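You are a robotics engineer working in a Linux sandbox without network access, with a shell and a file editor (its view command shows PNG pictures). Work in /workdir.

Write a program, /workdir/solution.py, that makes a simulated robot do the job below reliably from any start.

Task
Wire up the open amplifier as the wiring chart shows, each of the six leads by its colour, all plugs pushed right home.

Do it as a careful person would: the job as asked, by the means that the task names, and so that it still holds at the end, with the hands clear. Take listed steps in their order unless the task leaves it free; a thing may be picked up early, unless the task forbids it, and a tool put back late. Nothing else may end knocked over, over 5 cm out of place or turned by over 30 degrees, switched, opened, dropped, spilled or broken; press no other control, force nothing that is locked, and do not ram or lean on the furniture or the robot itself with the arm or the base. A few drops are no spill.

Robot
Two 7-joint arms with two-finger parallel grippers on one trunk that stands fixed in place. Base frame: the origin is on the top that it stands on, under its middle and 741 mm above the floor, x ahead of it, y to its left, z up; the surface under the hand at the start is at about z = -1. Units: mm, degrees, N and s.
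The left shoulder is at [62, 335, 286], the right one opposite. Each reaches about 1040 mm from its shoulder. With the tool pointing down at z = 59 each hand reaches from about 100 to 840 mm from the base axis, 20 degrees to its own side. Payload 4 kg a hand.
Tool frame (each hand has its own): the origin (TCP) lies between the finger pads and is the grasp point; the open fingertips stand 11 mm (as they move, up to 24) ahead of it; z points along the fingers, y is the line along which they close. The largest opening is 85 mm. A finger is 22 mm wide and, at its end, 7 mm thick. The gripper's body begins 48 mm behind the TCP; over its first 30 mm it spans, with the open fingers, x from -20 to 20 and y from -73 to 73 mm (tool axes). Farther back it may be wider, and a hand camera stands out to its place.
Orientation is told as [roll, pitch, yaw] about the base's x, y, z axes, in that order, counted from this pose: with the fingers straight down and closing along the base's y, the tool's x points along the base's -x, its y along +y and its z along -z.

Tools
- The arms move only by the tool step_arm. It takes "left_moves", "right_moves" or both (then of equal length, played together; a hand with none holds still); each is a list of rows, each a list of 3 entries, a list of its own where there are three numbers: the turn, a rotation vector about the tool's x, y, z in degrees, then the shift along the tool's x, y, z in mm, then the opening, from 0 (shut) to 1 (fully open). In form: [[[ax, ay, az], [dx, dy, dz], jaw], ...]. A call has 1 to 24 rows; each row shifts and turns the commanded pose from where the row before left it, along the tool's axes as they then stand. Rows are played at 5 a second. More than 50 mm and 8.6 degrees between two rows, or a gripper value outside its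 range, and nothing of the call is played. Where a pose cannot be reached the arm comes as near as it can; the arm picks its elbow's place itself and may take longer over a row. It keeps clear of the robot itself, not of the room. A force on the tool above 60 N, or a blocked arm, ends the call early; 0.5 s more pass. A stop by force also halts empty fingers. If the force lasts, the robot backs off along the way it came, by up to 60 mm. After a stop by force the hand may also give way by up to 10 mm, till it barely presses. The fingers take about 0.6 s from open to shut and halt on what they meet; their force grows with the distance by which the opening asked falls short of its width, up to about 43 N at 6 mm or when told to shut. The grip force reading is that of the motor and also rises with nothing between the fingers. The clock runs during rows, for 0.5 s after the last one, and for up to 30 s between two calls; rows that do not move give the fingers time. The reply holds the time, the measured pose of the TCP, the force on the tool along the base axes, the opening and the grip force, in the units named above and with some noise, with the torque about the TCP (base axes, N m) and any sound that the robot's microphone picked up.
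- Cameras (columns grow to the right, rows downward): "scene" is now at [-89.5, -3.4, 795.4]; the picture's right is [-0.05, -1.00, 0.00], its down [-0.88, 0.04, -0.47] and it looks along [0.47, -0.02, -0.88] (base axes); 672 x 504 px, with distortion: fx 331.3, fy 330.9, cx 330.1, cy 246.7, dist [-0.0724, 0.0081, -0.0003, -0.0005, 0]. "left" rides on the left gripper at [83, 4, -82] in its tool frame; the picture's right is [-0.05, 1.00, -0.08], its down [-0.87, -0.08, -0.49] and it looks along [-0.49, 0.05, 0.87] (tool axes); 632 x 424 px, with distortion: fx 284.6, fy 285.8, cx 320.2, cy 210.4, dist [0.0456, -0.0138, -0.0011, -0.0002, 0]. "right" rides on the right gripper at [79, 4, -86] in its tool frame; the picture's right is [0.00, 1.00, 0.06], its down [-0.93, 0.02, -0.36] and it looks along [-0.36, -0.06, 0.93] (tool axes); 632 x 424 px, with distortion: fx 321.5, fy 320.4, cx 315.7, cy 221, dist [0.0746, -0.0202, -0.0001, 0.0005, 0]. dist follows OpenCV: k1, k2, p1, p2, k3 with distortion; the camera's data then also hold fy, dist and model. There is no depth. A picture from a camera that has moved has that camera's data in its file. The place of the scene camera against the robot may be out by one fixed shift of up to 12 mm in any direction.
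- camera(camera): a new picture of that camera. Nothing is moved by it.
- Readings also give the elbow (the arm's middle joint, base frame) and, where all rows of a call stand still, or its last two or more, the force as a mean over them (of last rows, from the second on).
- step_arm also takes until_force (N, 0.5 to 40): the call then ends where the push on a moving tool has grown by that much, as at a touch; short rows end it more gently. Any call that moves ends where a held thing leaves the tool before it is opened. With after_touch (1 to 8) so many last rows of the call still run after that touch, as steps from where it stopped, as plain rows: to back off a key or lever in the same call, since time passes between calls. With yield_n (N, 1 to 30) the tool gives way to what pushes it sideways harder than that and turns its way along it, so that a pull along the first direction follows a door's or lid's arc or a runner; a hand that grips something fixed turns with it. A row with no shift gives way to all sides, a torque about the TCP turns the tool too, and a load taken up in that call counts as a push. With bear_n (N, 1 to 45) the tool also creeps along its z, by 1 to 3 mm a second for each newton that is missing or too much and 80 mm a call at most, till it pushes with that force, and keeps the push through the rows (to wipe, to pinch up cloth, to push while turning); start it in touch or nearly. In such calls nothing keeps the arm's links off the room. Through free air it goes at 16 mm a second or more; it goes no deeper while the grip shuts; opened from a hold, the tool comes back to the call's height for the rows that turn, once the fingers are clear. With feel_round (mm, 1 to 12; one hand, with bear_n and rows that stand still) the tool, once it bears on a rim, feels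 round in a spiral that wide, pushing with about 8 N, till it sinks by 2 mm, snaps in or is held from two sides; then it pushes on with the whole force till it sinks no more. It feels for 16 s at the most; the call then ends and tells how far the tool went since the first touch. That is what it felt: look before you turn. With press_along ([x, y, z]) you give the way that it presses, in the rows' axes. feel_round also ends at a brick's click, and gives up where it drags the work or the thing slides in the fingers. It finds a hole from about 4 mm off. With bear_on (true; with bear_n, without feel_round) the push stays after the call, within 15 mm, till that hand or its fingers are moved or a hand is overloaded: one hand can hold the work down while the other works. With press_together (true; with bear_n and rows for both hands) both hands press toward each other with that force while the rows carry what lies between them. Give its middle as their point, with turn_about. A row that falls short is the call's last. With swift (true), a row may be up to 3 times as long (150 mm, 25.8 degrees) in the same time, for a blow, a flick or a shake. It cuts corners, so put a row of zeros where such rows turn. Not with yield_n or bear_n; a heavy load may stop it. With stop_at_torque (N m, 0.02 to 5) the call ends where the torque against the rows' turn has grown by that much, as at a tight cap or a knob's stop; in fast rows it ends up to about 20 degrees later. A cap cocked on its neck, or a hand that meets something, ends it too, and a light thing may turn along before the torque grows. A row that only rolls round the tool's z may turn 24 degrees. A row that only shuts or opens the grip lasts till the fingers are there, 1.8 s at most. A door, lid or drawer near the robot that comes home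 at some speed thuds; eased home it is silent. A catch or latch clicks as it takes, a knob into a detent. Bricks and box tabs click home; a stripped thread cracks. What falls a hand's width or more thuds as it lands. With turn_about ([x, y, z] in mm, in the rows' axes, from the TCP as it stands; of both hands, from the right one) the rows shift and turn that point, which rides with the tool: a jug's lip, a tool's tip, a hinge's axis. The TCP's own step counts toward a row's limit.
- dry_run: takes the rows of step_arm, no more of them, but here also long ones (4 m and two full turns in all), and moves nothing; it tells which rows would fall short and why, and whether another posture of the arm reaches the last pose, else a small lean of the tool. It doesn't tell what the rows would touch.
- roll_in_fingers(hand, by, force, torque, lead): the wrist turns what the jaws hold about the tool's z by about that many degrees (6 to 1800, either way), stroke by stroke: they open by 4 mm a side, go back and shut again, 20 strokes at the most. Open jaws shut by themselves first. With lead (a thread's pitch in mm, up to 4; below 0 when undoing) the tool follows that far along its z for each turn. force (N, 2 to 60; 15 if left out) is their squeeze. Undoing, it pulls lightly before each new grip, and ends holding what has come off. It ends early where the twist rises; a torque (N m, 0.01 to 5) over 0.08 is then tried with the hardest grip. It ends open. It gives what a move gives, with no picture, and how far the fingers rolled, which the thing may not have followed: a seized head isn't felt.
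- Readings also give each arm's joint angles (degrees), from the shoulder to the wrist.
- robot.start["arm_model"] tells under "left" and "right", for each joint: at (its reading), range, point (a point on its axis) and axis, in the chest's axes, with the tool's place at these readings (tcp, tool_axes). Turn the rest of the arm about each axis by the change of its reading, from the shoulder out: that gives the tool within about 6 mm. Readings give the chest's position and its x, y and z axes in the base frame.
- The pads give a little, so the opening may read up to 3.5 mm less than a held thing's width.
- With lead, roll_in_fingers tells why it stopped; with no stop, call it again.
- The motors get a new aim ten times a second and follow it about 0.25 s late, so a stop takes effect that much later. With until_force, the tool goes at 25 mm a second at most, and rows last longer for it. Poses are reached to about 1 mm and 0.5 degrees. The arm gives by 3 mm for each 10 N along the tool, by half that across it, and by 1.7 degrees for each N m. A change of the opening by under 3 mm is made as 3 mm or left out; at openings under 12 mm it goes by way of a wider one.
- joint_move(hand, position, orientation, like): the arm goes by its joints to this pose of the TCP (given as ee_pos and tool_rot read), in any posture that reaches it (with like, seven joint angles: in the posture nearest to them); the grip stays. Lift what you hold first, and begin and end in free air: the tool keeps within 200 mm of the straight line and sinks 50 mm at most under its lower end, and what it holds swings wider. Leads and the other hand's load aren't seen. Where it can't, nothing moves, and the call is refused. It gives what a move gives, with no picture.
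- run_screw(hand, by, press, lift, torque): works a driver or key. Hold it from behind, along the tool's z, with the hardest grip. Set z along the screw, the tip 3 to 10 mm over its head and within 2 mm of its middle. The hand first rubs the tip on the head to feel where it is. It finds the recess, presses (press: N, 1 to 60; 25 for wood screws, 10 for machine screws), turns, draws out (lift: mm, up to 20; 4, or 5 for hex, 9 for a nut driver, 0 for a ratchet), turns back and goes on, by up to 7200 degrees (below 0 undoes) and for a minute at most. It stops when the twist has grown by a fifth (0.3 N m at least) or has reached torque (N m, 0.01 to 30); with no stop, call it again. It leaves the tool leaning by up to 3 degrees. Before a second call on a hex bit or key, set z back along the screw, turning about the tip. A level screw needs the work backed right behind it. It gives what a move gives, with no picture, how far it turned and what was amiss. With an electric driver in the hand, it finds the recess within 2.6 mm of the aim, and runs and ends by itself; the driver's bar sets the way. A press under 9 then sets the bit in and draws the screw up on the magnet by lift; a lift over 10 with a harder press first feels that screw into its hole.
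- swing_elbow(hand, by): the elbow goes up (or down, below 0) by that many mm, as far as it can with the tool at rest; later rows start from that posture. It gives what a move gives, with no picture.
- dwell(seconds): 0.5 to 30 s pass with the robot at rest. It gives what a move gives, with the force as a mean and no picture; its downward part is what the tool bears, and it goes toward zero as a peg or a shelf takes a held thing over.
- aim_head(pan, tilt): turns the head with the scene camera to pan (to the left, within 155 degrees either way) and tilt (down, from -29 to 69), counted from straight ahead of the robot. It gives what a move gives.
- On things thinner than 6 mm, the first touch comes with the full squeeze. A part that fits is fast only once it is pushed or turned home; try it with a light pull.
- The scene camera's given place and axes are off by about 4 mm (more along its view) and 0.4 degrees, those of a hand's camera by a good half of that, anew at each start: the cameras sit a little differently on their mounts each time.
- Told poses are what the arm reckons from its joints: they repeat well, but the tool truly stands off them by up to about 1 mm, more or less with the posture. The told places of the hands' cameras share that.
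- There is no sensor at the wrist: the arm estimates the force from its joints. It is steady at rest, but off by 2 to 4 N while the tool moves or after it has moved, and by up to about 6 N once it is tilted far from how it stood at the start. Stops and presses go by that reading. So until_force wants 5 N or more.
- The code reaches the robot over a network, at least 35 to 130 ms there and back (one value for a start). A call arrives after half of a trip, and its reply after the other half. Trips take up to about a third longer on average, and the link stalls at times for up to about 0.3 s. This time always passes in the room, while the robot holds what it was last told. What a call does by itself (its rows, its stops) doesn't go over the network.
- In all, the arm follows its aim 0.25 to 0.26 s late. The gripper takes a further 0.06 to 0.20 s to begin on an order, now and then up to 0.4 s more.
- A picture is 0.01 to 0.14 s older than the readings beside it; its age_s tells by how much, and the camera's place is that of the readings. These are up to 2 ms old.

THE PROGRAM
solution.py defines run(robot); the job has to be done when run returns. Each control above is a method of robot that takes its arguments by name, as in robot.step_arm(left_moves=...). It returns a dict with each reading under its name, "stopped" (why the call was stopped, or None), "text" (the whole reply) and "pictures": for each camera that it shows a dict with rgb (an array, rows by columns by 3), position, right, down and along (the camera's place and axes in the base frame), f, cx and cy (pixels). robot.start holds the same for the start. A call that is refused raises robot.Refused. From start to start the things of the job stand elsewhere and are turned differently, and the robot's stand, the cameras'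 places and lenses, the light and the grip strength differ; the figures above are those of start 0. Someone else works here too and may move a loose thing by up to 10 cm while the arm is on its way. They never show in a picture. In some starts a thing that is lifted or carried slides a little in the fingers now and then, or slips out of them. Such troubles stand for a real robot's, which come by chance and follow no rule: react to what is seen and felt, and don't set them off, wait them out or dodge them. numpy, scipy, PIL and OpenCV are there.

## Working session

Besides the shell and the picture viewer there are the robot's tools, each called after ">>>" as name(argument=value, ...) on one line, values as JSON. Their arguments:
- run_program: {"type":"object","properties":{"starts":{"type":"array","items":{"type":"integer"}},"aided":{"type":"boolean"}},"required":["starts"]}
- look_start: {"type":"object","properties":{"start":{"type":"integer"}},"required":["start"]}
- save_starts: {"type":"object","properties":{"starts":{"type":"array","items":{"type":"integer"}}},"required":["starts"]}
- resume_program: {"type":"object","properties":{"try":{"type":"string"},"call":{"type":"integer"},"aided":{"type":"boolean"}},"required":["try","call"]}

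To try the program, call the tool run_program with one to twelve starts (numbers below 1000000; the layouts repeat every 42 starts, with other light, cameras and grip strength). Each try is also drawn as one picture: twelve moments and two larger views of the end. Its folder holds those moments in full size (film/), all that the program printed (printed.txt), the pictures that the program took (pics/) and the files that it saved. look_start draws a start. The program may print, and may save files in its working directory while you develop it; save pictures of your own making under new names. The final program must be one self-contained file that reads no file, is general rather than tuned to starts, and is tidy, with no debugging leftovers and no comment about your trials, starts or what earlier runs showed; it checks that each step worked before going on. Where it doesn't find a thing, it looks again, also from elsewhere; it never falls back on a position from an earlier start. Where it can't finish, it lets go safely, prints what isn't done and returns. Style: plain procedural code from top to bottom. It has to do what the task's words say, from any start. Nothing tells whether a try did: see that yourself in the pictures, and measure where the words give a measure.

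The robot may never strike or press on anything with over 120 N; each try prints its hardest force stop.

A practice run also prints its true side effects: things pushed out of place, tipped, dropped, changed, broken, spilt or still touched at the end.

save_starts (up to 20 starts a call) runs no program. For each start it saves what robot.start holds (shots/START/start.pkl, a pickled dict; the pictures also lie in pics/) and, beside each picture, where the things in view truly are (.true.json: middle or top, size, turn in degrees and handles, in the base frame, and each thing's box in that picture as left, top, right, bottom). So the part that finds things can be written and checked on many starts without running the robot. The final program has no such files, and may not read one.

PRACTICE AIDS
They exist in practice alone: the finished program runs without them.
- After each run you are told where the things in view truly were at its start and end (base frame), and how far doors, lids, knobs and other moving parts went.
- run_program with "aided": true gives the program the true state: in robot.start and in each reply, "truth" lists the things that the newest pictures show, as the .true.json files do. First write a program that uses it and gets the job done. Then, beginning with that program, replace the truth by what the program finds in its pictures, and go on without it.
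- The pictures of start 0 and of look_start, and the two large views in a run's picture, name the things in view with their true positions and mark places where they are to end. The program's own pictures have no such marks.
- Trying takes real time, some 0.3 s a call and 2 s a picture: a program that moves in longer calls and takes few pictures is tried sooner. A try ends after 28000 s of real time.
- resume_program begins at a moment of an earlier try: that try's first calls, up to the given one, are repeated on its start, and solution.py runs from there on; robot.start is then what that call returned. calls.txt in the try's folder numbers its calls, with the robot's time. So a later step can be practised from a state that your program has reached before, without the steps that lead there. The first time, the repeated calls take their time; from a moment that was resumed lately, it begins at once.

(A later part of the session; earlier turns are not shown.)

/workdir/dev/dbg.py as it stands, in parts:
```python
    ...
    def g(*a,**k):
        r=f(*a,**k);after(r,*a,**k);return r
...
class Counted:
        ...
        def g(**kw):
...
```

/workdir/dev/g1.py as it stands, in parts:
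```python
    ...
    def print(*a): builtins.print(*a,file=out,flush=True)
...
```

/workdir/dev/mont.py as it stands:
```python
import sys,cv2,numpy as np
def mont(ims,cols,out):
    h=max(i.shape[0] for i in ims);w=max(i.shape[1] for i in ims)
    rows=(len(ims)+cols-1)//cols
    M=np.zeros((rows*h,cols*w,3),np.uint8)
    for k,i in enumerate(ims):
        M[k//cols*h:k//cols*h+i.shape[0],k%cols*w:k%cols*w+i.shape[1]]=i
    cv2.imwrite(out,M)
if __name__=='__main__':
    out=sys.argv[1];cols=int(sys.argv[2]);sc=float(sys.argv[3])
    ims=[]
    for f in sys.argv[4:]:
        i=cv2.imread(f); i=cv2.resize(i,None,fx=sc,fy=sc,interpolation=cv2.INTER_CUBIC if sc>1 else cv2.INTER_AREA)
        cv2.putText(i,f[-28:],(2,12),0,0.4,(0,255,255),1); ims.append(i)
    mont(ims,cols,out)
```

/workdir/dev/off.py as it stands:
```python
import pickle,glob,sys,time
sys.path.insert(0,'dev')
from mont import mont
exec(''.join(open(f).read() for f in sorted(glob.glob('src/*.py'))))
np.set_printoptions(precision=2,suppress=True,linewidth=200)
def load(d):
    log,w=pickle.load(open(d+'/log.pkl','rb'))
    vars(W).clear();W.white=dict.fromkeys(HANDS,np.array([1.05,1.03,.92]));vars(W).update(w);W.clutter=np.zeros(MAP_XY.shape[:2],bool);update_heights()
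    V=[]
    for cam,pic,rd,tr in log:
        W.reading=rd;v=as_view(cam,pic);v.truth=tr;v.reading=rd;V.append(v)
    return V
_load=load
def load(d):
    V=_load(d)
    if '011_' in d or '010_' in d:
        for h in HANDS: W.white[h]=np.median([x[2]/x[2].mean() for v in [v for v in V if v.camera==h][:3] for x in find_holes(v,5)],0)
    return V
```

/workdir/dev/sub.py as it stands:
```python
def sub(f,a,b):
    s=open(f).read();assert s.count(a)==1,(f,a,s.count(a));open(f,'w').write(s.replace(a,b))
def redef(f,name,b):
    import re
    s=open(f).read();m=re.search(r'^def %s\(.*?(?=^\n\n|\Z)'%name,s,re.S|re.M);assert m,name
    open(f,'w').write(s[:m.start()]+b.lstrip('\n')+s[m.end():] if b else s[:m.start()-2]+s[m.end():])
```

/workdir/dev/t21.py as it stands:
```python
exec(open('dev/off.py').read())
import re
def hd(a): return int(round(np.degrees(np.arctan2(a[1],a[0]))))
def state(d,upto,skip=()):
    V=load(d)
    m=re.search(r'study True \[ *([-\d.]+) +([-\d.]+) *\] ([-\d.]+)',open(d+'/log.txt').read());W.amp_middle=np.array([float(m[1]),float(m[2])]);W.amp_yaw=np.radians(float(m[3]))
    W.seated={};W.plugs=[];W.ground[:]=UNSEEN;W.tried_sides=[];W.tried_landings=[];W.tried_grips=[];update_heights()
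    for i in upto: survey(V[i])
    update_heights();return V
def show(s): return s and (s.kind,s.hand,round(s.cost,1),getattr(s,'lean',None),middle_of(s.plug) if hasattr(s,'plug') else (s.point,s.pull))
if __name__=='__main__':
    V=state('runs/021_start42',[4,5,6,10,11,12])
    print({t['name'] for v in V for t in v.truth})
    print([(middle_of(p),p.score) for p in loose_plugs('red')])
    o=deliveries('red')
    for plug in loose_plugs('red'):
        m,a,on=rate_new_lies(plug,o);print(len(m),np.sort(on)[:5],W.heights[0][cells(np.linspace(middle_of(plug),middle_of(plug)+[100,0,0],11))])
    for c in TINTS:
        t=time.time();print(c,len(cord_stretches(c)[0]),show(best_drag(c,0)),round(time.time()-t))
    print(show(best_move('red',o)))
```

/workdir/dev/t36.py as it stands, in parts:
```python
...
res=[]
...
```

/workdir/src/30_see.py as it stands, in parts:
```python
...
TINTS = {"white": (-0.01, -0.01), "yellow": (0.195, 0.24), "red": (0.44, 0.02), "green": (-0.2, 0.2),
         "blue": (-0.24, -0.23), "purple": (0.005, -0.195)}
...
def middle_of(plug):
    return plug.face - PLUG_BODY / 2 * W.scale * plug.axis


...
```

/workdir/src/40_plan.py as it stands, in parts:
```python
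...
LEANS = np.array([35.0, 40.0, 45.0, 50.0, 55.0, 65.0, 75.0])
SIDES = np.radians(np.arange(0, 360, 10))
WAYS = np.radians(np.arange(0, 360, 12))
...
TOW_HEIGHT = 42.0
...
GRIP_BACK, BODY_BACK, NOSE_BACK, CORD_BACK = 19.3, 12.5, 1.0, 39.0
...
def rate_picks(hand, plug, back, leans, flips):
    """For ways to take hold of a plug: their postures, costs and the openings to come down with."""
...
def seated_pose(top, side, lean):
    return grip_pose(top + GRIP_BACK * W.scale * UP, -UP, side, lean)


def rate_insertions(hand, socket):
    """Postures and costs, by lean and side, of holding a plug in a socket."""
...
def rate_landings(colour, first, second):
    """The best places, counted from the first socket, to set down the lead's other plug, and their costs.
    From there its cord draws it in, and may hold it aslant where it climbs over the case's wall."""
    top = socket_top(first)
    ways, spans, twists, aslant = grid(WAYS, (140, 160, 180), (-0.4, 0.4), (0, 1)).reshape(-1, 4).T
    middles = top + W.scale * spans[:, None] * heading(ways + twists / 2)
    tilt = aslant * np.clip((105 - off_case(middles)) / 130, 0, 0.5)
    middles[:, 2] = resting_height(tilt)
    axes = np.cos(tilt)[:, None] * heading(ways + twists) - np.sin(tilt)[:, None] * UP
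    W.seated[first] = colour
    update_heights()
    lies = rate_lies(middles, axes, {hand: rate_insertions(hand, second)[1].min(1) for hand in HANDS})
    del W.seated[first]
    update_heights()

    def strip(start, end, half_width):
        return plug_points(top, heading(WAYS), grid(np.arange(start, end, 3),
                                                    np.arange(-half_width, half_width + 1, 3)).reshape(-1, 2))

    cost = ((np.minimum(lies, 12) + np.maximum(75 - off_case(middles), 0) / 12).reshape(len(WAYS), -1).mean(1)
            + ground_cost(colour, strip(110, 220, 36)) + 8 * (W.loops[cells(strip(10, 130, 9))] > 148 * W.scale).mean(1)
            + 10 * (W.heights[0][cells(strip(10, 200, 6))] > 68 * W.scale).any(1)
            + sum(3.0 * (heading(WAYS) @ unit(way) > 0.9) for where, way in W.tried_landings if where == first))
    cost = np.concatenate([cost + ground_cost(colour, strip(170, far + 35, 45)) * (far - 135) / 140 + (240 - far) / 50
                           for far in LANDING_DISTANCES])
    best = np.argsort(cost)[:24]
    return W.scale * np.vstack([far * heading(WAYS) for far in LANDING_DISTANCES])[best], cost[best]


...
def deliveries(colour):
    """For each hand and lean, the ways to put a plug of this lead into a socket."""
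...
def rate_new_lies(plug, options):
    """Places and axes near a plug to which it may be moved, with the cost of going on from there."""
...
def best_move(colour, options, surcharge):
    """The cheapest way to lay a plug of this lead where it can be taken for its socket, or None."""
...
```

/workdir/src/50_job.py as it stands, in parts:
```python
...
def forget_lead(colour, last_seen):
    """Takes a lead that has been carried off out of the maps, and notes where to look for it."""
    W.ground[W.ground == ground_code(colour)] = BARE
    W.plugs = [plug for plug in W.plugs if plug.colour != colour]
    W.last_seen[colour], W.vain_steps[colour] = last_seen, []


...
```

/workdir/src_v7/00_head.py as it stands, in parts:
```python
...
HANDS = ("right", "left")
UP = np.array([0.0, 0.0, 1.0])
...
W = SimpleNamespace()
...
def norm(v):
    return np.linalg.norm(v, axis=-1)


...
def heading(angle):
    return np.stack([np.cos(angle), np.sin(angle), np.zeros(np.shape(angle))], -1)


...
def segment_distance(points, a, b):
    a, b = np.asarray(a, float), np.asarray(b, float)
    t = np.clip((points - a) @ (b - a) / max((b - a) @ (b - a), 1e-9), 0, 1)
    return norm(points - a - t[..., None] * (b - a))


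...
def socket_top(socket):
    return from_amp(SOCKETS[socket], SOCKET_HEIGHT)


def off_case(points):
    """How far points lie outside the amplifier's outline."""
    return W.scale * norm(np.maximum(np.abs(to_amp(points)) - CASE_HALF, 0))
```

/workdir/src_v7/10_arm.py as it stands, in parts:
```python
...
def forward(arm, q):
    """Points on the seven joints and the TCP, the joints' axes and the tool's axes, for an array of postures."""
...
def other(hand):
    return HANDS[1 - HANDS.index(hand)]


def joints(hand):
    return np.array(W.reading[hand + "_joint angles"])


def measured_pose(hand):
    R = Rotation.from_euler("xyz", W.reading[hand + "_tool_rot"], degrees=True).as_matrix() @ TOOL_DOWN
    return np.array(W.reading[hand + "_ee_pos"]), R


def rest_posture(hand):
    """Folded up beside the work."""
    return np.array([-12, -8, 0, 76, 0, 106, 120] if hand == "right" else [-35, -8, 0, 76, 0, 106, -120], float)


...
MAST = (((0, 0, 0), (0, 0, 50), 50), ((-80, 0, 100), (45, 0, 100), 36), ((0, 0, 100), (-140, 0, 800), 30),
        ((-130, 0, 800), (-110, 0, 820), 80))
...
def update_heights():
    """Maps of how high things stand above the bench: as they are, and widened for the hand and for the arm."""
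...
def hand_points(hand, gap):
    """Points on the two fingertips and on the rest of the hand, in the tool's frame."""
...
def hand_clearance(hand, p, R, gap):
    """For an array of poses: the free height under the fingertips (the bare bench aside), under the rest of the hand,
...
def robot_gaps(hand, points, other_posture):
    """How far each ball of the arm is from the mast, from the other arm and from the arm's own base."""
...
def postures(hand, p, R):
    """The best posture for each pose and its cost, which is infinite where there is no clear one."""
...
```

View /tmp/m.png

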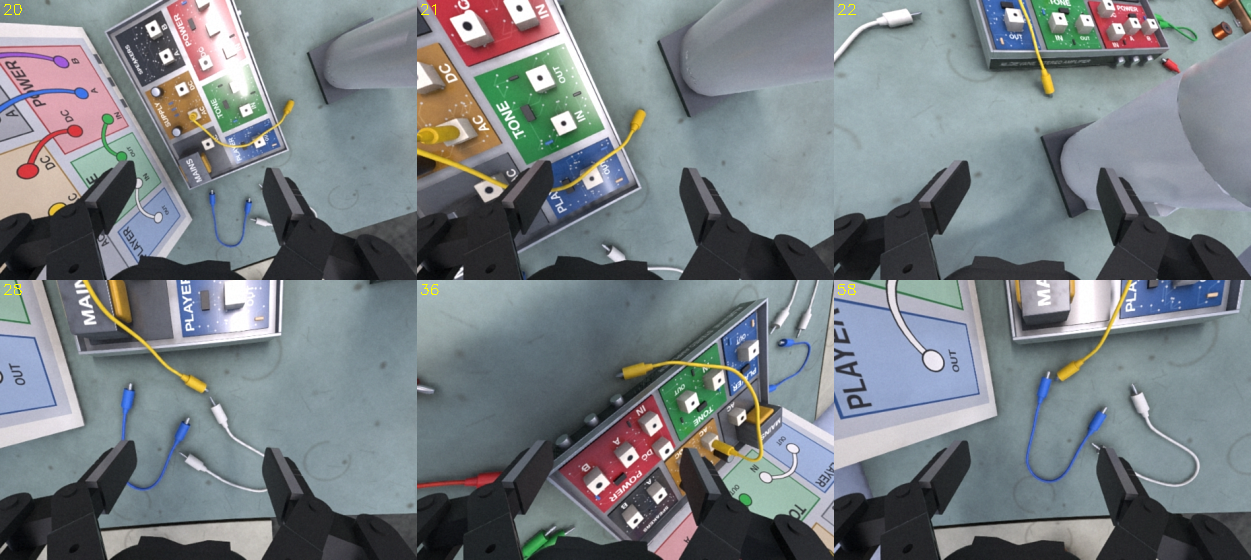

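```bash
cd /workdir; cat > dev/t38.py <<'E'
__name__='x'
exec(open('dev/t21.py').read())
V=state('runs/032_start75',[4,5,6,10,11])
print([(i,v.camera) for i,v in enumerate(V[:16])])
W.vain_steps={c:[] for c in TINTS}
for s in (7,8):
    for h in HANDS:
        c=rate_insertions(h,s)[1];print('empty',s,h,c.min(1),np.degrees(SIDES[c.argmin(1)]))
for a,b in ((7,8),(8,7)):
    l,c=rate_landings('yellow',a,b);print(a,b,[(hd(x),int(norm(x)),round(y,1)) for x,y in zip(l[:10],c[:10])])
o=deliveries('yellow')
for s in (7,8): print(s,min([(round(x.cost,1),h,x.lean,hd(x.side),hd(x.landing)) for h in HANDS for b in o[h] for x in b if x.socket==s],default=None))
W.seated={8:'yellow'};forget_lead('yellow',0);update_heights()
for h in HANDS:
    c=rate_insertions(h,7)[1];print('8 in',h,c.min(1),np.degrees(SIDES[c.argmin(1)]))
o=deliveries('yellow');keep=W.plugs
for m,h_,t in (((180,352,4),-156,40),((308,456,2),139,24),((187,241,3),-105,30),((179,276,3),124,29),((366,448,2),28,24),((177,211,3),-128,33),((298,433,4),122,36)):
    a=np.cos(np.radians(t))*heading(np.radians(h_))-np.sin(np.radians(t))*UP
    pl=SimpleNamespace(colour='yellow',face=np.array(m)+12.5*a,axis=a,score=1.8);W.plugs=keep+[pl]
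    print(m,h_,t)
    for h in HANDS: print('  pick',h,rate_picks(h,pl,GRIP_BACK,LEANS,1.0)[1], rate_picks(h,pl,BODY_BACK,np.array([-20,20,0,0,25,-25,45,-45.]),np.array([1,-1]*4))[1])
    mm,aa,on=rate_new_lies(pl,o);print('  lies',len(on),np.sort(on)[:3],show(best_move('yellow',o,0)))
E
python dev/t38.py
```

```text
[(0, 'right'), (1, 'right'), (2, 'right'), (3, 'right'), (4, 'right'), (5, 'right'), (6, 'right'), (7, 'right'), (8, 'right'), (9, 'left'), (10, 'left'), (11, 'left'), (12, 'left'), (13, 'left'), (14, 'left'), (15, 'left')]
empty 7 right [ inf 1.78 0.03 0.   0.   1.67 3.33] [  0. 220. 220. 220. 220. 210. 190.]
empty 7 left [inf inf inf inf inf inf inf] [0. 0. 0. 0. 0. 0. 0.]
empty 8 right [ inf 0.91 0.   0.   0.   1.67 3.33] [  0. 210. 210. 210. 210. 200. 150.]
empty 8 left [2.19 0.48 0.   0.   0.   1.67 3.33] [ 90. 250. 250.  60.  20.   0.   0.]
7 8 [(96, 235, np.float64(6.1)), (96, 205, np.float64(6.5)), (96, 176, np.float64(6.9)), (108, 235, np.float64(7.0)), (108, 205, np.float64(7.4)), (108, 176, np.float64(7.7)), (84, 235, np.float64(9.0)), (72, 235, np.float64(9.1)), (84, 205, np.float64(9.4)), (72, 205, np.float64(9.5))]
8 7 [(168, 176, np.float64(16.7)), (180, 176, np.float64(16.9)), (84, 235, np.float64(17.3)), (-168, 176, np.float64(17.4)), (96, 235, np.float64(17.4)), (72, 235, np.float64(17.5)), (-156, 235, np.float64(17.7)), (-168, 205, np.float64(17.7)), (84, 205, np.float64(17.7)), (-168, 235, np.float64(17.8))]
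7 (np.float64(15.9), 'right', np.float64(40.0), -140, 60)
8 (np.float64(16.7), 'left', np.float64(50.0), -50, 168)
8 in right [ inf 5.83 4.87 4.8  5.18 4.75 5.57] [  0. 210. 210. 210. 210. 180. 180.]
8 in left [inf inf inf inf inf inf inf] [0. 0. 0. 0. 0. 0. 0.]
(180, 352, 4) -156 40
  pick right [inf inf inf inf inf inf inf] [inf inf inf inf inf inf inf inf]
  pick left [inf inf inf inf inf inf inf] [inf inf inf inf inf inf inf inf]
  lies 810 [inf inf inf] None
(308, 456, 2) 139 24
  pick right [inf inf inf inf inf inf inf] [inf inf inf inf inf inf inf inf]
  pick left [1.35 1.08 1.57 2.33 2.41  inf  inf] [1.57 3.41  inf  inf 3.17  inf 1.98  inf]
  lies 54 [inf inf inf] None
(187, 241, 3) -105 30
  pick right [inf inf inf inf inf inf inf] [inf inf inf inf inf inf inf inf]
  pick left [inf inf inf inf inf inf inf] [inf inf inf inf inf inf inf inf]
  lies 828 [inf inf inf] None
(179, 276, 3) 124 29
  pick right [inf inf inf inf inf inf inf] [inf inf inf inf inf inf inf inf]
  pick left [inf inf inf inf inf inf inf] [inf inf inf inf inf inf inf inf]
  lies 828 [inf inf inf] None
(366, 448, 2) 28 24
  pick right [inf inf inf inf inf inf inf] [inf inf inf inf inf inf inf inf]
  pick left [3.95  inf  inf  inf  inf  inf  inf] [ inf 1.53  inf 1.59 1.2   inf  inf  inf]
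  lies 108 [inf inf inf] None
(177, 211, 3) -128 33
  pick right [inf inf inf inf inf inf inf] [inf inf inf inf inf inf inf inf]
  pick left [inf inf inf inf inf inf inf] [inf inf inf inf inf inf inf inf]
  lies 828 [inf inf inf] None
(298, 433, 4) 122 36
  pick right [inf inf inf inf inf inf inf] [inf inf inf inf inf inf inf inf]
  pick left [inf inf inf inf inf inf inf] [inf inf inf inf inf inf inf inf]
  lies 18 [inf inf inf] None
```

```bash
cd /workdir; cat > dev/t38.py <<'E'
__name__='x'
exec(open('dev/t21.py').read())
V=state('runs/032_start75',[6,7,8,12,13,14])
W.vain_steps={c:[] for c in TINTS}
print([(p.colour,middle_of(p).round()) for p in W.plugs])
for a,b in ((7,8),(8,7)):
    l,c=rate_landings('yellow',a,b);print(a,b,[(hd(x),int(norm(x)),float(round(y,1))) for x,y in zip(l,c)])
o=deliveries('yellow')
for s in (7,8): print(s,sorted([(float(round(x.cost,1)),h,float(x.lean),hd(x.side),hd(x.landing),int(norm(x.landing))) for h in HANDS for b in o[h] for x in b if x.socket==s])[:5])
l,c=rate_landings('yellow',7,8)
q,cost=rate_insertions('right',7);k,j=np.nonzero(np.isfinite(cost));p,R=seated_pose(socket_top(7),heading(SIDES[j]),LEANS[k])
print(list(zip(LEANS[k].tolist(),np.degrees(SIDES[j]).round().tolist())))
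for share, rise in ((1.0, 240), (0.85, TOW_HEIGHT), (0.55, TOW_HEIGHT), (0.25, TOW_HEIGHT)):
    for a in (96,108,120):
        w=p+share*176*heading(np.radians(a))+rise*UP
        print(share,a,''.join('ok'[0] if x else '.' for x in np.isfinite(postures('right',w,R)[1])),np.minimum(*hand_clearance('right',w,R,13)[:2]).round().min())
E
python dev/t38.py
```

```text
[('green', array([276.,  34.,  -2.])), ('purple', array([438., -40.,  -2.])), ('red', array([184.,  72.,  -2.])), ('red', array([88., 90., -2.])), ('green', array([294.,  48.,  -2.])), ('green', array([276.,  26.,  -2.])), ('purple', array([352.,  14.,  -2.])), ('white', array([326., 562.,  -2.])), ('blue', array([396., 462.,  -2.])), ('white', array([286., 498.,  -2.])), ('yellow', array([138., 468.,  -2.])), ('yellow', array([106., 492.,  -2.])), ('blue', array([336., 514.,  -2.]))]
7 8 [(108, 235, 9.3), (108, 205, 9.4), (108, 176, 9.5), (132, 235, 11.1), (120, 235, 11.2), (96, 176, 11.4), (96, 235, 11.5), (120, 205, 11.6), (132, 205, 11.7), (96, 205, 11.8), (120, 176, 11.9), (132, 176, 12.3), (72, 176, 12.7), (72, 205, 12.9), (72, 235, 13.6), (84, 176, 13.7), (144, 235, 14.2), (84, 205, 14.2), (84, 235, 14.3), (144, 205, 14.5), (144, 176, 15.0), (156, 235, 15.3), (-168, 176, 15.6), (156, 205, 15.7)]
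8 7 [(168, 176, 16.6), (180, 176, 16.8), (-168, 176, 17.3), (-156, 235, 17.5), (156, 176, 17.5), (-168, 205, 17.6), (120, 235, 17.6), (-168, 235, 17.7), (96, 176, 17.7), (156, 205, 17.9), (108, 235, 18.0), (108, 176, 18.1), (-156, 205, 18.1), (144, 235, 18.2), (120, 205, 18.2), (144, 205, 18.3), (108, 205, 18.3), (168, 205, 18.4), (132, 235, 18.5), (180, 205, 18.6), (84, 176, 18.6), (-156, 176, 18.7), (144, 176, 18.8), (120, 176, 18.8)]
7 []
8 [(16.6, 'left', 45.0, -60, 168, 176), (16.6, 'left', 45.0, -50, 168, 176), (16.6, 'left', 50.0, -50, 168, 176), (16.6, 'left', 50.0, -40, 168, 176), (16.6, 'left', 55.0, -20, 168, 176)]
[(40.0, 210.0), (40.0, 220.0), (45.0, 210.0), (45.0, 220.0), (50.0, 210.0), (50.0, 220.0), (55.0, 210.0), (55.0, 220.0), (65.0, 180.0), (65.0, 190.0), (65.0, 200.0), (65.0, 210.0), (65.0, 220.0), (75.0, 180.0), (75.0, 190.0), (75.0, 200.0), (75.0, 210.0), (75.0, 220.0)]
1.0 96 .................. 254.0
1.0 108 .................. 289.0
1.0 120 .................. 21.0
0.85 96 .......o.......... 56.0
0.85 108 .................. 65.0
0.85 120 .................. -177.0
0.55 96 .......o...oo..... 48.0
0.55 108 ...........oo..... 53.0
0.55 120 ............o....o -177.0
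0.25 96 .o.o.o.o.oooo..ooo 40.0
0.25 108 .o.o.o.o.oooo..ooo 53.0
0.25 120 .o.o.o.oooooo.oooo 53.0
```

```bash
cd /workdir; python - <<'E'
exec(open('dev/sub.py').read())
sub('src/40_plan.py','''    cost = ((np.minimum(lies, 12) + np.maximum(75 - off_case(middles), 0) / 12).reshape(len(WAYS), -1).mean(1)
''','''    cost = ((np.minimum(lies, 12) + np.maximum(75 - off_case(middles), 0) / 12).reshape(len(WAYS), -1).mean(1)
            + 5 * np.isinf(lies).reshape(len(WAYS), -1).all(1)
''')
E
cat > dev/self.py <<'E'
exec(open('dev/off.py').read())
import json
for d in sys.argv[1:]:
    log,w=pickle.load(open(d+'/log.pkl','rb'));vars(W).update(w)
    L=[json.loads(l) for l in open(d+'/joints.txt')];res=[]
    for a,b in zip(L,L[1:]):
        for k,h in enumerate(HANDS):
            if np.abs(np.array(a[3][k])-b[3][k]).max()>0.5:
                pts=forward(W.arm[h],b[3][k])[0];g=robot_gaps(h,pts,b[3][1-k])
                R=forward(W.arm[h],b[3][k])[2];hp=pts[-1]+np.vstack(hand_points(h,b[5][k]))@R.T
                far=forward(W.arm[other(h)],b[3][1-k])[0]
                rods={'own':(pts[0]*[1,1,0],pts[1],47),'ownupper':(pts[1],pts[3],47),'oth':(far[0]*[1,1,0],far[1],47),'othup':(far[1],far[3],47),**{'m%d'%i:m for i,m in enumerate(MAST)}}
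                hg=min((float((segment_distance(hp,x,y)-r).min()),n) for n,(x,y,r) in rods.items())
                res.append((min(g.min(),hg[0]-15),b[0],b[1],h,round(float(g.min())),int(g.argmin()),round(hg[0]),hg[1],b[7][-3:],np.round(b[3][k]).astype(int).tolist()))
    print(d);seen=[]
    for r in sorted(res):
        if all(abs(r[1]-s)>12 for s in seen) and len(seen)<4 and r[0]<25: seen.append(r[1]);print('  ',*r[1:])
    print('  max elbow',max(abs(x[3][k][3]) for x in L for k in(0,1)),'max wrist',max(abs(x[3][k][5]) for x in L for k in(0,1)))
print(W.arm['left'].low,W.arm['left'].high)
E
python dev/self.py runs/032_start*
```

```text
runs/032_start32
   692 step_arm left -11 3 58 m1 ['withdraw', 'feel_along', 'follow'] [103, 46, -1, 91, 41, 79, 34]
   649 step_arm left -6 3 59 m1 ['deliver', 'feel_along', 'follow'] [104, 47, 7, 97, 41, 70, 36]
   627 joint_move right 39 10 14 m1 ['go_to', 'travel', 'swing_to'] [84, 13, -2, 130, -2, 47, -62]
   668 step_arm left -1 2 44 m1 ['bear_on', 'shift', 'follow'] [101, 54, 4, 98, 45, 66, 29]
  max elbow 141.1 max wrist 106.4
runs/032_start33
   851 step_arm right 53 10 13 m1 ['move_plug', 'feel_along', 'follow'] [74, 38, 3, 116, -4, 26, 132]
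   454 joint_move right 50 11 18 m1 ['go_to', 'travel', 'swing_to'] [68, 17, -3, 127, -12, 26, 39]
   90 joint_move left 40 11 19 own ['go_to', 'travel', 'swing_to'] [-120, 39, 0, 130, -14, 59, 148]
   773 step_arm right 5 4 60 oth ['withdraw', 'feel_along', 'follow'] [92, 42, -18, 103, 75, 66, 41]
  max elbow 140.9 max wrist 115.8
runs/032_start36
   433 step_arm right 35 10 14 m1 ['move_plug', 'put_down', 'follow'] [85, 41, 5, 109, -6, 30, 124]
   927 step_arm left 47 9 19 m1 ['bear_on', 'shift', 'follow'] [63, 48, -34, 117, 56, 71, 1]
   276 joint_move right 21 10 24 oth ['go_to', 'travel', 'swing_to'] [73, 46, -5, 61, -3, 55, 12]
   914 step_arm left 49 6 29 m1 ['feel_for_hole', 'come_down', 'follow'] [63, 45, -35, 118, 54, 73, 4]
  max elbow 137.1 max wrist 112.2
runs/032_start37
   435 step_arm left -14 2 53 m1 ['bear_on', 'shift', 'follow'] [116, 44, 45, 131, 53, 7, 53]
   711 step_arm left -9 3 71 m1 ['deliver', 'feel_along', 'follow'] [105, 46, 10, 107, 69, 53, 36]
   749 step_arm left -7 4 74 oth ['withdraw', 'feel_along', 'follow'] [101, 46, -4, 100, 68, 66, 37]
   419 step_arm left 0 2 49 m1 ['feel_for_hole', 'come_down', 'follow'] [118, 41, 47, 131, 39, 7, 70]
  max elbow 141.1 max wrist 113.9
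runs/032_start38
   534 step_arm left -2 6 29 oth ['deliver', 'feel_along', 'follow'] [80, 42, -18, 80, 35, 73, 50]
   391 joint_move right 30 10 15 own ['go_to', 'travel', 'swing_to'] [111, 13, -18, 139, 29, 73, -137]
   812 joint_move right 23 10 16 m3 ['go_to', 'travel', 'swing_to'] [6, -22, -48, 20, -4, 109, 28]
   252 joint_move right 37 10 18 ownupper ['rest', 'travel', 'swing_to'] [59, -10, -14, 131, 26, 87, 0]
  max elbow 141.1 max wrist 117.4
runs/032_start39
   440 step_arm left -15 2 80 m1 ['feel_for_hole', 'come_down', 'follow'] [104, 52, 32, 100, 21, 61, 47]
   456 step_arm left -8 2 73 m1 ['bear_on', 'shift', 'follow'] [102, 56, 28, 100, 23, 58, 43]
   474 step_arm left -4 2 93 m1 ['withdraw', 'feel_along', 'follow'] [105, 48, 26, 93, 23, 73, 45]
   563 joint_move right 20 10 43 oth ['go_to', 'travel', 'swing_to'] [69, 46, -6, 82, -38, 23, -43]
  max elbow 141.0 max wrist 116.7
runs/032_start40
   579 step_arm right -8 2 66 oth ['bear_on', 'shift', 'follow'] [102, 58, 2, 90, 54, 70, 32]
   602 step_arm right -5 3 69 oth ['withdraw', 'feel_along', 'follow'] [100, 52, -10, 84, 54, 86, 36]
   565 step_arm right -4 2 60 oth ['touch_down', 'shift', 'follow'] [101, 57, 2, 88, 53, 71, 35]
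   543 joint_move left 49 9 17 m2 ['go_to', 'travel', 'swing_to'] [131, 30, -1, 128, 16, 57, -77]
  max elbow 140.8 max wrist 117.2
runs/032_start41
   538 step_arm right -13 4 71 m2 ['withdraw', 'feel_along', 'follow'] [101, 41, -5, 102, 67, 68, 40]
   492 step_arm right -7 4 62 m1 ['deliver', 'feel_along', 'follow'] [101, 45, 0, 107, 70, 60, 33]
   512 step_arm right -6 3 43 m1 ['bear_on', 'shift', 'follow'] [101, 54, 2, 107, 76, 57, 24]
   625 step_arm right 21 10 13 m1 ['close_on', 'come_down', 'follow'] [50, 49, -28, 106, 12, 63, 153]
  max elbow 141.1 max wrist 113.8
runs/032_start75
   1696 step_arm right -13 4 64 oth ['withdraw', 'feel_along', 'follow'] [100, 43, -7, 105, 77, 62, 38]
   1640 step_arm right 1 4 67 oth ['deliver', 'feel_along', 'follow'] [99, 47, -4, 104, 80, 58, 35]
   86 joint_move left 38 11 16 own ['go_to', 'travel', 'swing_to'] [-120, 40, 0, 131, -14, 57, 149]
   1552 joint_move left 38 11 19 m2 ['swing_to', 'swing_to', 'swing_to'] [116, -38, -14, 100, 16, 60, -142]
  max elbow 141.1 max wrist 111.6
[-168. -119. -168.   18. -168. -111. -168.] [168. 119. 168. 141. 168. 111. 168.]
```

```bash
cd /workdir; ls runs/031_start33 | head; head -5 runs/031_start33/calls.txt | cut -c1-300; wc -l runs/031_start33/calls.txt; grep -v "^ *[0-9]* *[0-9.]* *\(step_arm\|camera\|dry_run\|joint_move\) *$" runs/031_start33/calls.txt | cut -c1-200 | grep -i "block\|60 N\|force\|short" | head -20; cat runs/031_start33/printed.txt
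```

```text
calls.txt
film
film.png
pics
printed.txt
solution.py
1 4.4 s joint_move
2 7.1 s joint_move
3 7.2 s camera
4 11.8 s joint_move
5 11.9 s camera
1829 runs/031_start33/calls.txt
Not done: the white lead is not plugged into PLAYER OUT.
Not done: the white lead is not plugged into TONE IN.
```

```bash
cd /workdir; cat > dev/t39.py <<'E'
exec(open('dev/off.py').read())
import json
log,w=pickle.load(open('runs/032_start33/log.pkl','rb'));vars(W).update(w)
M={}
for cam,pic,rd,_ in log:
    if cam in HANDS and cam not in M:
        W.reading=rd;p,R=measured_pose(cam);M[cam]=(np.array([pic['right'],pic['down'],pic['along']])@R,(pic['position']-p)@R)
calls=[l.split() for l in open('runs/031_start33/calls.txt')]
cams=[c for c in calls if c[-1]=='camera']
fs=sorted(glob.glob('runs/031_start33/pics/*.json'));print(len(fs),len(cams),fs[:5])
for f in fs:
    h=f.split('_')[-1][:-5]
    if h not in HANDS: continue
    j=json.load(open(f));A=np.array([j['right'],j['down'],j['along']]);R=A.T@M[h][0];p=j['position']-R@M[h][1]
    if p[2]<130:
        p2=p+40*R[:,2]-30*UP if off_case(p+60*R[:,2])>0 else p
        hp=p2+np.vstack(hand_points(h,22))@R.T
        rods={n:(W.arm[n].shoulder*[1,1,0],W.arm[n].shoulder,47) for n in HANDS};rods.update({'m%d'%i:m for i,m in enumerate(MAST)})
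        hg=min((round(float((segment_distance(hp,x,y)-r).min())),n) for n,(x,y,r) in rods.items())
        q,c=postures(h,p2[None],R[None])
        g=robot_gaps(h,forward(W.arm[h],q[0])[0],rest_posture(other(h)))
        if hg[0]<30 or g.min()<20: print(f[-14:],p2.round(),hg,q.round(),c,g.min().round(),g.argmin())
E
python dev/t39.py
```

```text
254 251 ['runs/031_start33/pics/000_left.json', 'runs/031_start33/pics/000_right.json', 'runs/031_start33/pics/000_scene.json', 'runs/031_start33/pics/004_right.json', 'runs/031_start33/pics/006_right.json']Traceback (most recent call last):
  File "/workdir/dev/t39.py", line 20, in <module>
    q,c=postures(h,p2[None],R[None])
        ~~~~~~~~^^^^^^^^^^^^^^^^^^^^
  File "<string>", line 315, in postures
  File "<string>", line 301, in arm_clearance
AttributeError: 'types.SimpleNamespace' object has no attribute 'heights'
```

```bash
cd /workdir; sed -i 's/^M={}$/M={};W.clutter=np.zeros(MAP_XY.shape[:2],bool);update_heights()/' dev/t39.py; python dev/t39.py
```

```text
254 251 ['runs/031_start33/pics/000_left.json', 'runs/031_start33/pics/000_right.json', 'runs/031_start33/pics/000_scene.json', 'runs/031_start33/pics/004_right.json', 'runs/031_start33/pics/006_right.json']
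/104_left.json [ 86. 427.  44.] (25, 'left') [[-119.   49.    0.  135.  -19.   45.  153.]] [1.9] 23.0 11
1087_left.json [160. 293.  64.] (21, 'left') [[0. 0. 0. 0. 0. 0. 0.]] [inf] 248.0 3
315_right.json [127. 199.  17.] (24, 'left') [[ 83.  50.   0.  88.  -0.  43. -17.]] [0.95] 21.0 9
1647_left.json [110.  93.  60.] (27, 'm1') [[  66.   31.    0.  128.  -15.   39. -150.]] [0.81] 24.0 10
221_right.json [189. 255.  29.] (22, 'left') [[ 72.  56.   0.  70. -13.  55. 104.]] [0.22] 36.0 10
501_right.json [316. 327. 127.] (53, 'left') [[83. 50. -0. 83. 68. 38. 74.]] [1.3] 14.0 6
503_right.json [325. 332.  95.] (59, 'left') [[82. 53.  0. 82. 71. 36. 70.]] [1.26] 15.0 6
544_right.json [334. 338.  88.] (65, 'left') [[81. 55. -0. 81. 73. 36. 70.]] [1.24] 15.0 6
```

```bash
cd /workdir; cat dev/pf.py; ls runs/031_start33/pics | grep png | sed 's/.png//;s/_left/L/;s/_right/R/' | sort -n | tr '\n' ' '
```

```text
import sys,cv2,glob
sys.path.insert(0,'dev')
from mont import mont
sc=float(sys.argv[2]);ims=[]
for n in sys.argv[3:]:
    i=cv2.resize(cv2.imread(glob.glob('runs/%s/pics/%03d_*.png'%(sys.argv[1],int(n)))[0]),None,fx=sc,fy=sc,interpolation=cv2.INTER_AREA);cv2.putText(i,n,(2,14),0,0.5,(0,255,255),1);ims.append(i)
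mont(ims,min(len(ims),int(2.01/sc)),'/tmp/m.png')
000L 000R 000_scene 004R 006R 009R 012R 014R 017R 019R 025L 028L 031L 033L 036L 039L 041L 044L 048L 059L 061L 092L 100L 102L 104L 109L 119L 121L 152L 160L 162L 164L 166L 171L 180L 182L 202L 211L 215R 218R 221R 232R 234R 286R 294R 298L 300L 302L 306L 316L 318L 347L 356L 359R 361R 363R 369L 378L 380L 411L 419L 421L 425L 429L 438L 440L 472L 480L 482L 484L 486L 491R 501R 503R 544R 552R 556L 558L 561L 571L 573L 604L 612L 614L 616L 621R 633R 635R 640R 644R 650L 666L 668L 674R 697R 699R 702R 706L 708L 711L 719L 721L 755L 762L 764L 766L 768L 771L 780L 782L 813L 821L 823L 825L 828L 832L 841L 843L 912L 916R 920L 924L 932L 934L 967L 970L 972L 977L 980L 983L 986L 989L 994R 996R 999R 1001R 1004R 1006R 1010R 1025R 1027R 1032L 1042L 1044L 1075L 1082L 1084L 1087L 1094R 1104R 1106R 1154R 1162R 1164R 1166R 1171L 1187L 1189L 1193L 1207L 1210L 1225L 1228L 1230L 1245L 1247L 1249L 1252L 1261L 1263L 1298L 1305L 1307L 1309L 1315R 1330R 1332R 1335R 1351R 1353R 1357R 1372R 1374R 1377R 1392R 1396R 1400R 1415R 1417R 1422R 1437R 1439R 1443R 1452R 1454R 1492R 1500R 1502R 1504R 1508R 1523R 1525R 1528R 1537R 1539R 1579R 1586R 1591L 1593L 1597L 1606L 1608L 1638L 1645L 1647L 1649L 1651L 1657R 1668R 1670R 1716R 1724R 1726R 1728R 1730R 1735L 1744L 1746L 1775L 1783L 1785L 1787L 1790L 1798L 1800L 1838L 1846L 1848L 1850L 1852L 1854L 1856L 1860R 1862R 1864R 1867L 1869L 1871L 1875L 1887L 1889L 1891L 1893L 1895L 
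```

```bash
cd /workdir; python dev/pf.py 031_start33 0.5 821 828 841 843 912 916 920 924 932 934 967 970
```

```text
(no output)
```

View /tmp/m.png

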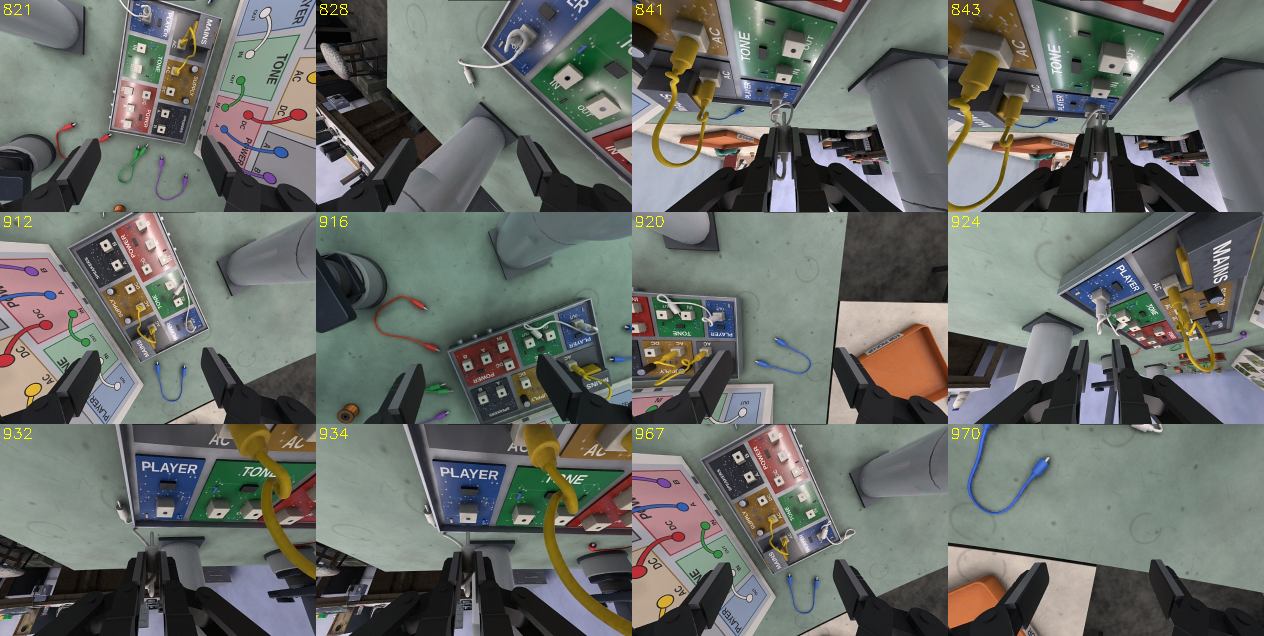

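```bash
cd /workdir; python - <<'E'
import cv2,glob,numpy as np
def g(n,x,y,r=80):
    i=cv2.imread(glob.glob('runs/031_start33/pics/%03d_*.png'%n)[0]);i=cv2.copyMakeBorder(i,r,r,r,r,0)[y:y+2*r,x:x+2*r];i=cv2.resize(i,(320,320),interpolation=cv2.INTER_CUBIC);cv2.putText(i,str(n),(2,14),0,0.5,(0,255,255),1);return i
cv2.imwrite('/tmp/m.png',np.hstack([g(843,300,230),g(924,310,200),g(934,300,240),g(967,400,225)]))
E
sed -n '924,968p' runs/031_start33/calls.txt | awk '{printf "%s:%s:%s ",$1,$2,substr($4,1,3)}'
```

```text
924:1788.4:joi 925:1792.0:joi 926:1792.1:cam 927:1795.9:joi 928:1799.6:joi 929:1799.7:cam 930:1809.6:joi 931:1811.9:joi 932:1812.0:cam 933:1817.2:joi 934:1821.0:joi 935:1821.1:cam 936:1826.9:joi 937:1839.6:joi 938:1842.2:joi 939:1844.8:joi 940:1844.9:cam 941:1849.8:joi 942:1849.9:cam 943:1855.8:joi 944:1858.3:joi 945:1858.4:cam 946:1861.0:joi 947:1861.1:cam 948:1870.9:joi 949:1871.1:cam 950:1874.8:joi 951:1874.9:cam 952:1883.0:ste 953:1888.1:joi 954:1894.0:joi 955:1894.1:cam 956:1895.4:ste 957:1896.2:ste 958:1898.2:ste 959:1899.0:ste 960:1900.0:ste 961:1900.2:dry 962:1910.9:ste 963:1912.6:ste 964:1913.6:ste 965:1915.4:ste 966:1915.6:dry 967:1919.3:ste 968:1922.5:joi 
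```

View /tmp/m.png

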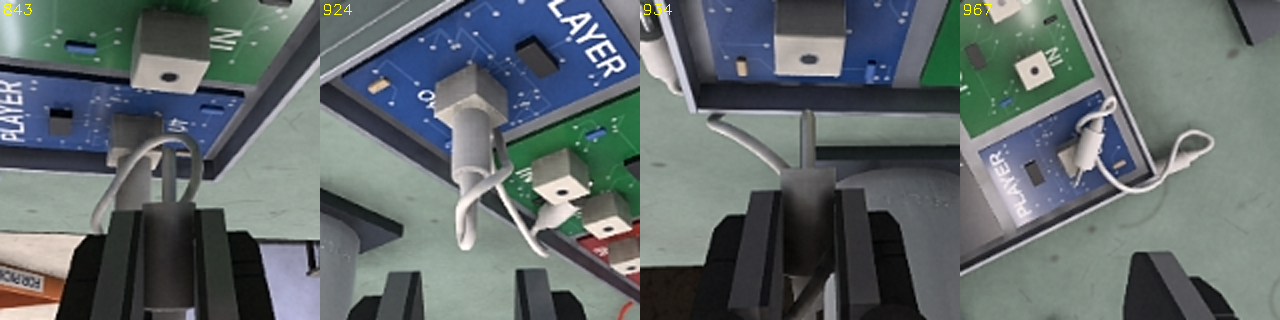

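```bash
cd /workdir; cat > dev/t40.py <<'E'
import re,glob,sys
n=0;sh=0
for d in sorted(glob.glob('runs/02[5-9]_*')+glob.glob('runs/03*')):
    try: t=open(d+'/log.txt').read()
    except: continue
    for m in re.finditer(r'route sock[^\n]*\n((?:(?!route sock).)*?PUSH (\d+) (\w+) \w+ probes (\d+) shoulder (\d)[^\n]*)',t,re.S):
        n+=1;sh+=m[5]=='1'
        if m[3]=='False':
            b=m[1];be=re.search(r'bear 21.0 (\w+) (\[.*?\])',b)
            print(d[5:],b.split()[0],'s'+m[2],'p'+m[4],be and (be[1],be[2]),re.findall(r'finish \w+ \w+|take_standing \w+|GAP #\d+ [-\d.]+|held thing left|pull_out \w+',b))
print(n,sh)
E
python dev/t40.py
```

```text
025_start84 1380 s6 p1 None ['GAP #105 5.2', 'GAP #106 -0.8', 'take_standing True', 'pull_out True']
025_start92 588 s9 p1 None ['GAP #49 5.4', 'GAP #50 7.2', 'take_standing True', 'pull_out True']
025_start92 767 s9 p1 None ['GAP #58 6.0', 'GAP #59 4.6', 'take_standing True', 'pull_out True']
025_start92 946 s9 p1 None ['GAP #66 4.8', 'held thing left', 'GAP #67 5.8', 'take_standing True', 'pull_out True']
025_start92 1169 s9 p1 None ['GAP #75 4.8', 'held thing left', 'GAP #76 8.8', 'take_standing False']
026_start54 543 s9 p1 None ['take_standing True', 'pull_out True']
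026_start54 1564 s1 p0 None []
026_start55 1904 s2 p3 None ['GAP #146 4.8', 'take_standing True', 'pull_out True']
026_start56 622 s3 p1 None ['take_standing True', 'pull_out True']
026_start56 973 s10 p1 None ['take_standing True', 'pull_out True']
026_start56 1458 s0 p1 None ['take_standing True', 'pull_out True']
026_start58 282 s7 p1 None ['pull_out True', 'take_standing True', 'pull_out True']
026_start59 783 s9 p11 None []
026_start61 1320 s10 p1 None ['take_standing True', 'pull_out True']
026_start61 2103 s11 p1 None ['held thing left', 'take_standing True', 'pull_out True']
026_start61 2236 s11 p2 None ['GAP #165 1.6', 'take_standing True', 'pull_out True']
026_start61 2462 s11 p11 None []
026_start89 296 s8 p1 None ['take_standing True', 'pull_out True']
026_start90 627 s9 p1 None ['take_standing True', 'pull_out True']
026_start90 754 s9 p1 None ['take_standing False']
026_start90 1181 s9 p1 None ['take_standing False']
026_start92 1010 s10 p2 None ['held thing left', 'take_standing True', 'pull_out True']
026_start92 1506 s6 p2 None ['GAP #108 2.0', 'take_standing True', 'pull_out True']
026_start95 1225 s6 p11 None []
028_start100 319 s8 p1 ('False', '[-1.2 -0.6  0.6]') ['finish False False', 'take_standing True', 'pull_out True']
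028_start129 1346 s1 p1 ('True', '[ 0.2 -0.4 -0.9]') ['finish True True', 'GAP #104 6.0', 'take_standing True', 'pull_out True']
028_start132 1401 s6 p2 ('False', '[ 7.1  1.  -5.7]') ['held thing left']
028_start132 1573 s11 p11 None []
029_start26 1024 s1 p1 ('False', '[-1.   0.   3.6]') ['finish False False', 'take_standing True', 'pull_out True']
029_start26 1270 s5 p11 None []
029_start26 1414 s5 p11 None []
029_start26 1626 s5 p11 None ['pull_out True']
030_start43 1102 s0 p8 ('False', '[4.  0.3 3.4]') ['pull_out True', 'finish False False', 'take_standing True', 'pull_out True']
032_start37 839 s2 p3 ('False', '[ 3.5 -2.  -7.2]') []
648 180
```

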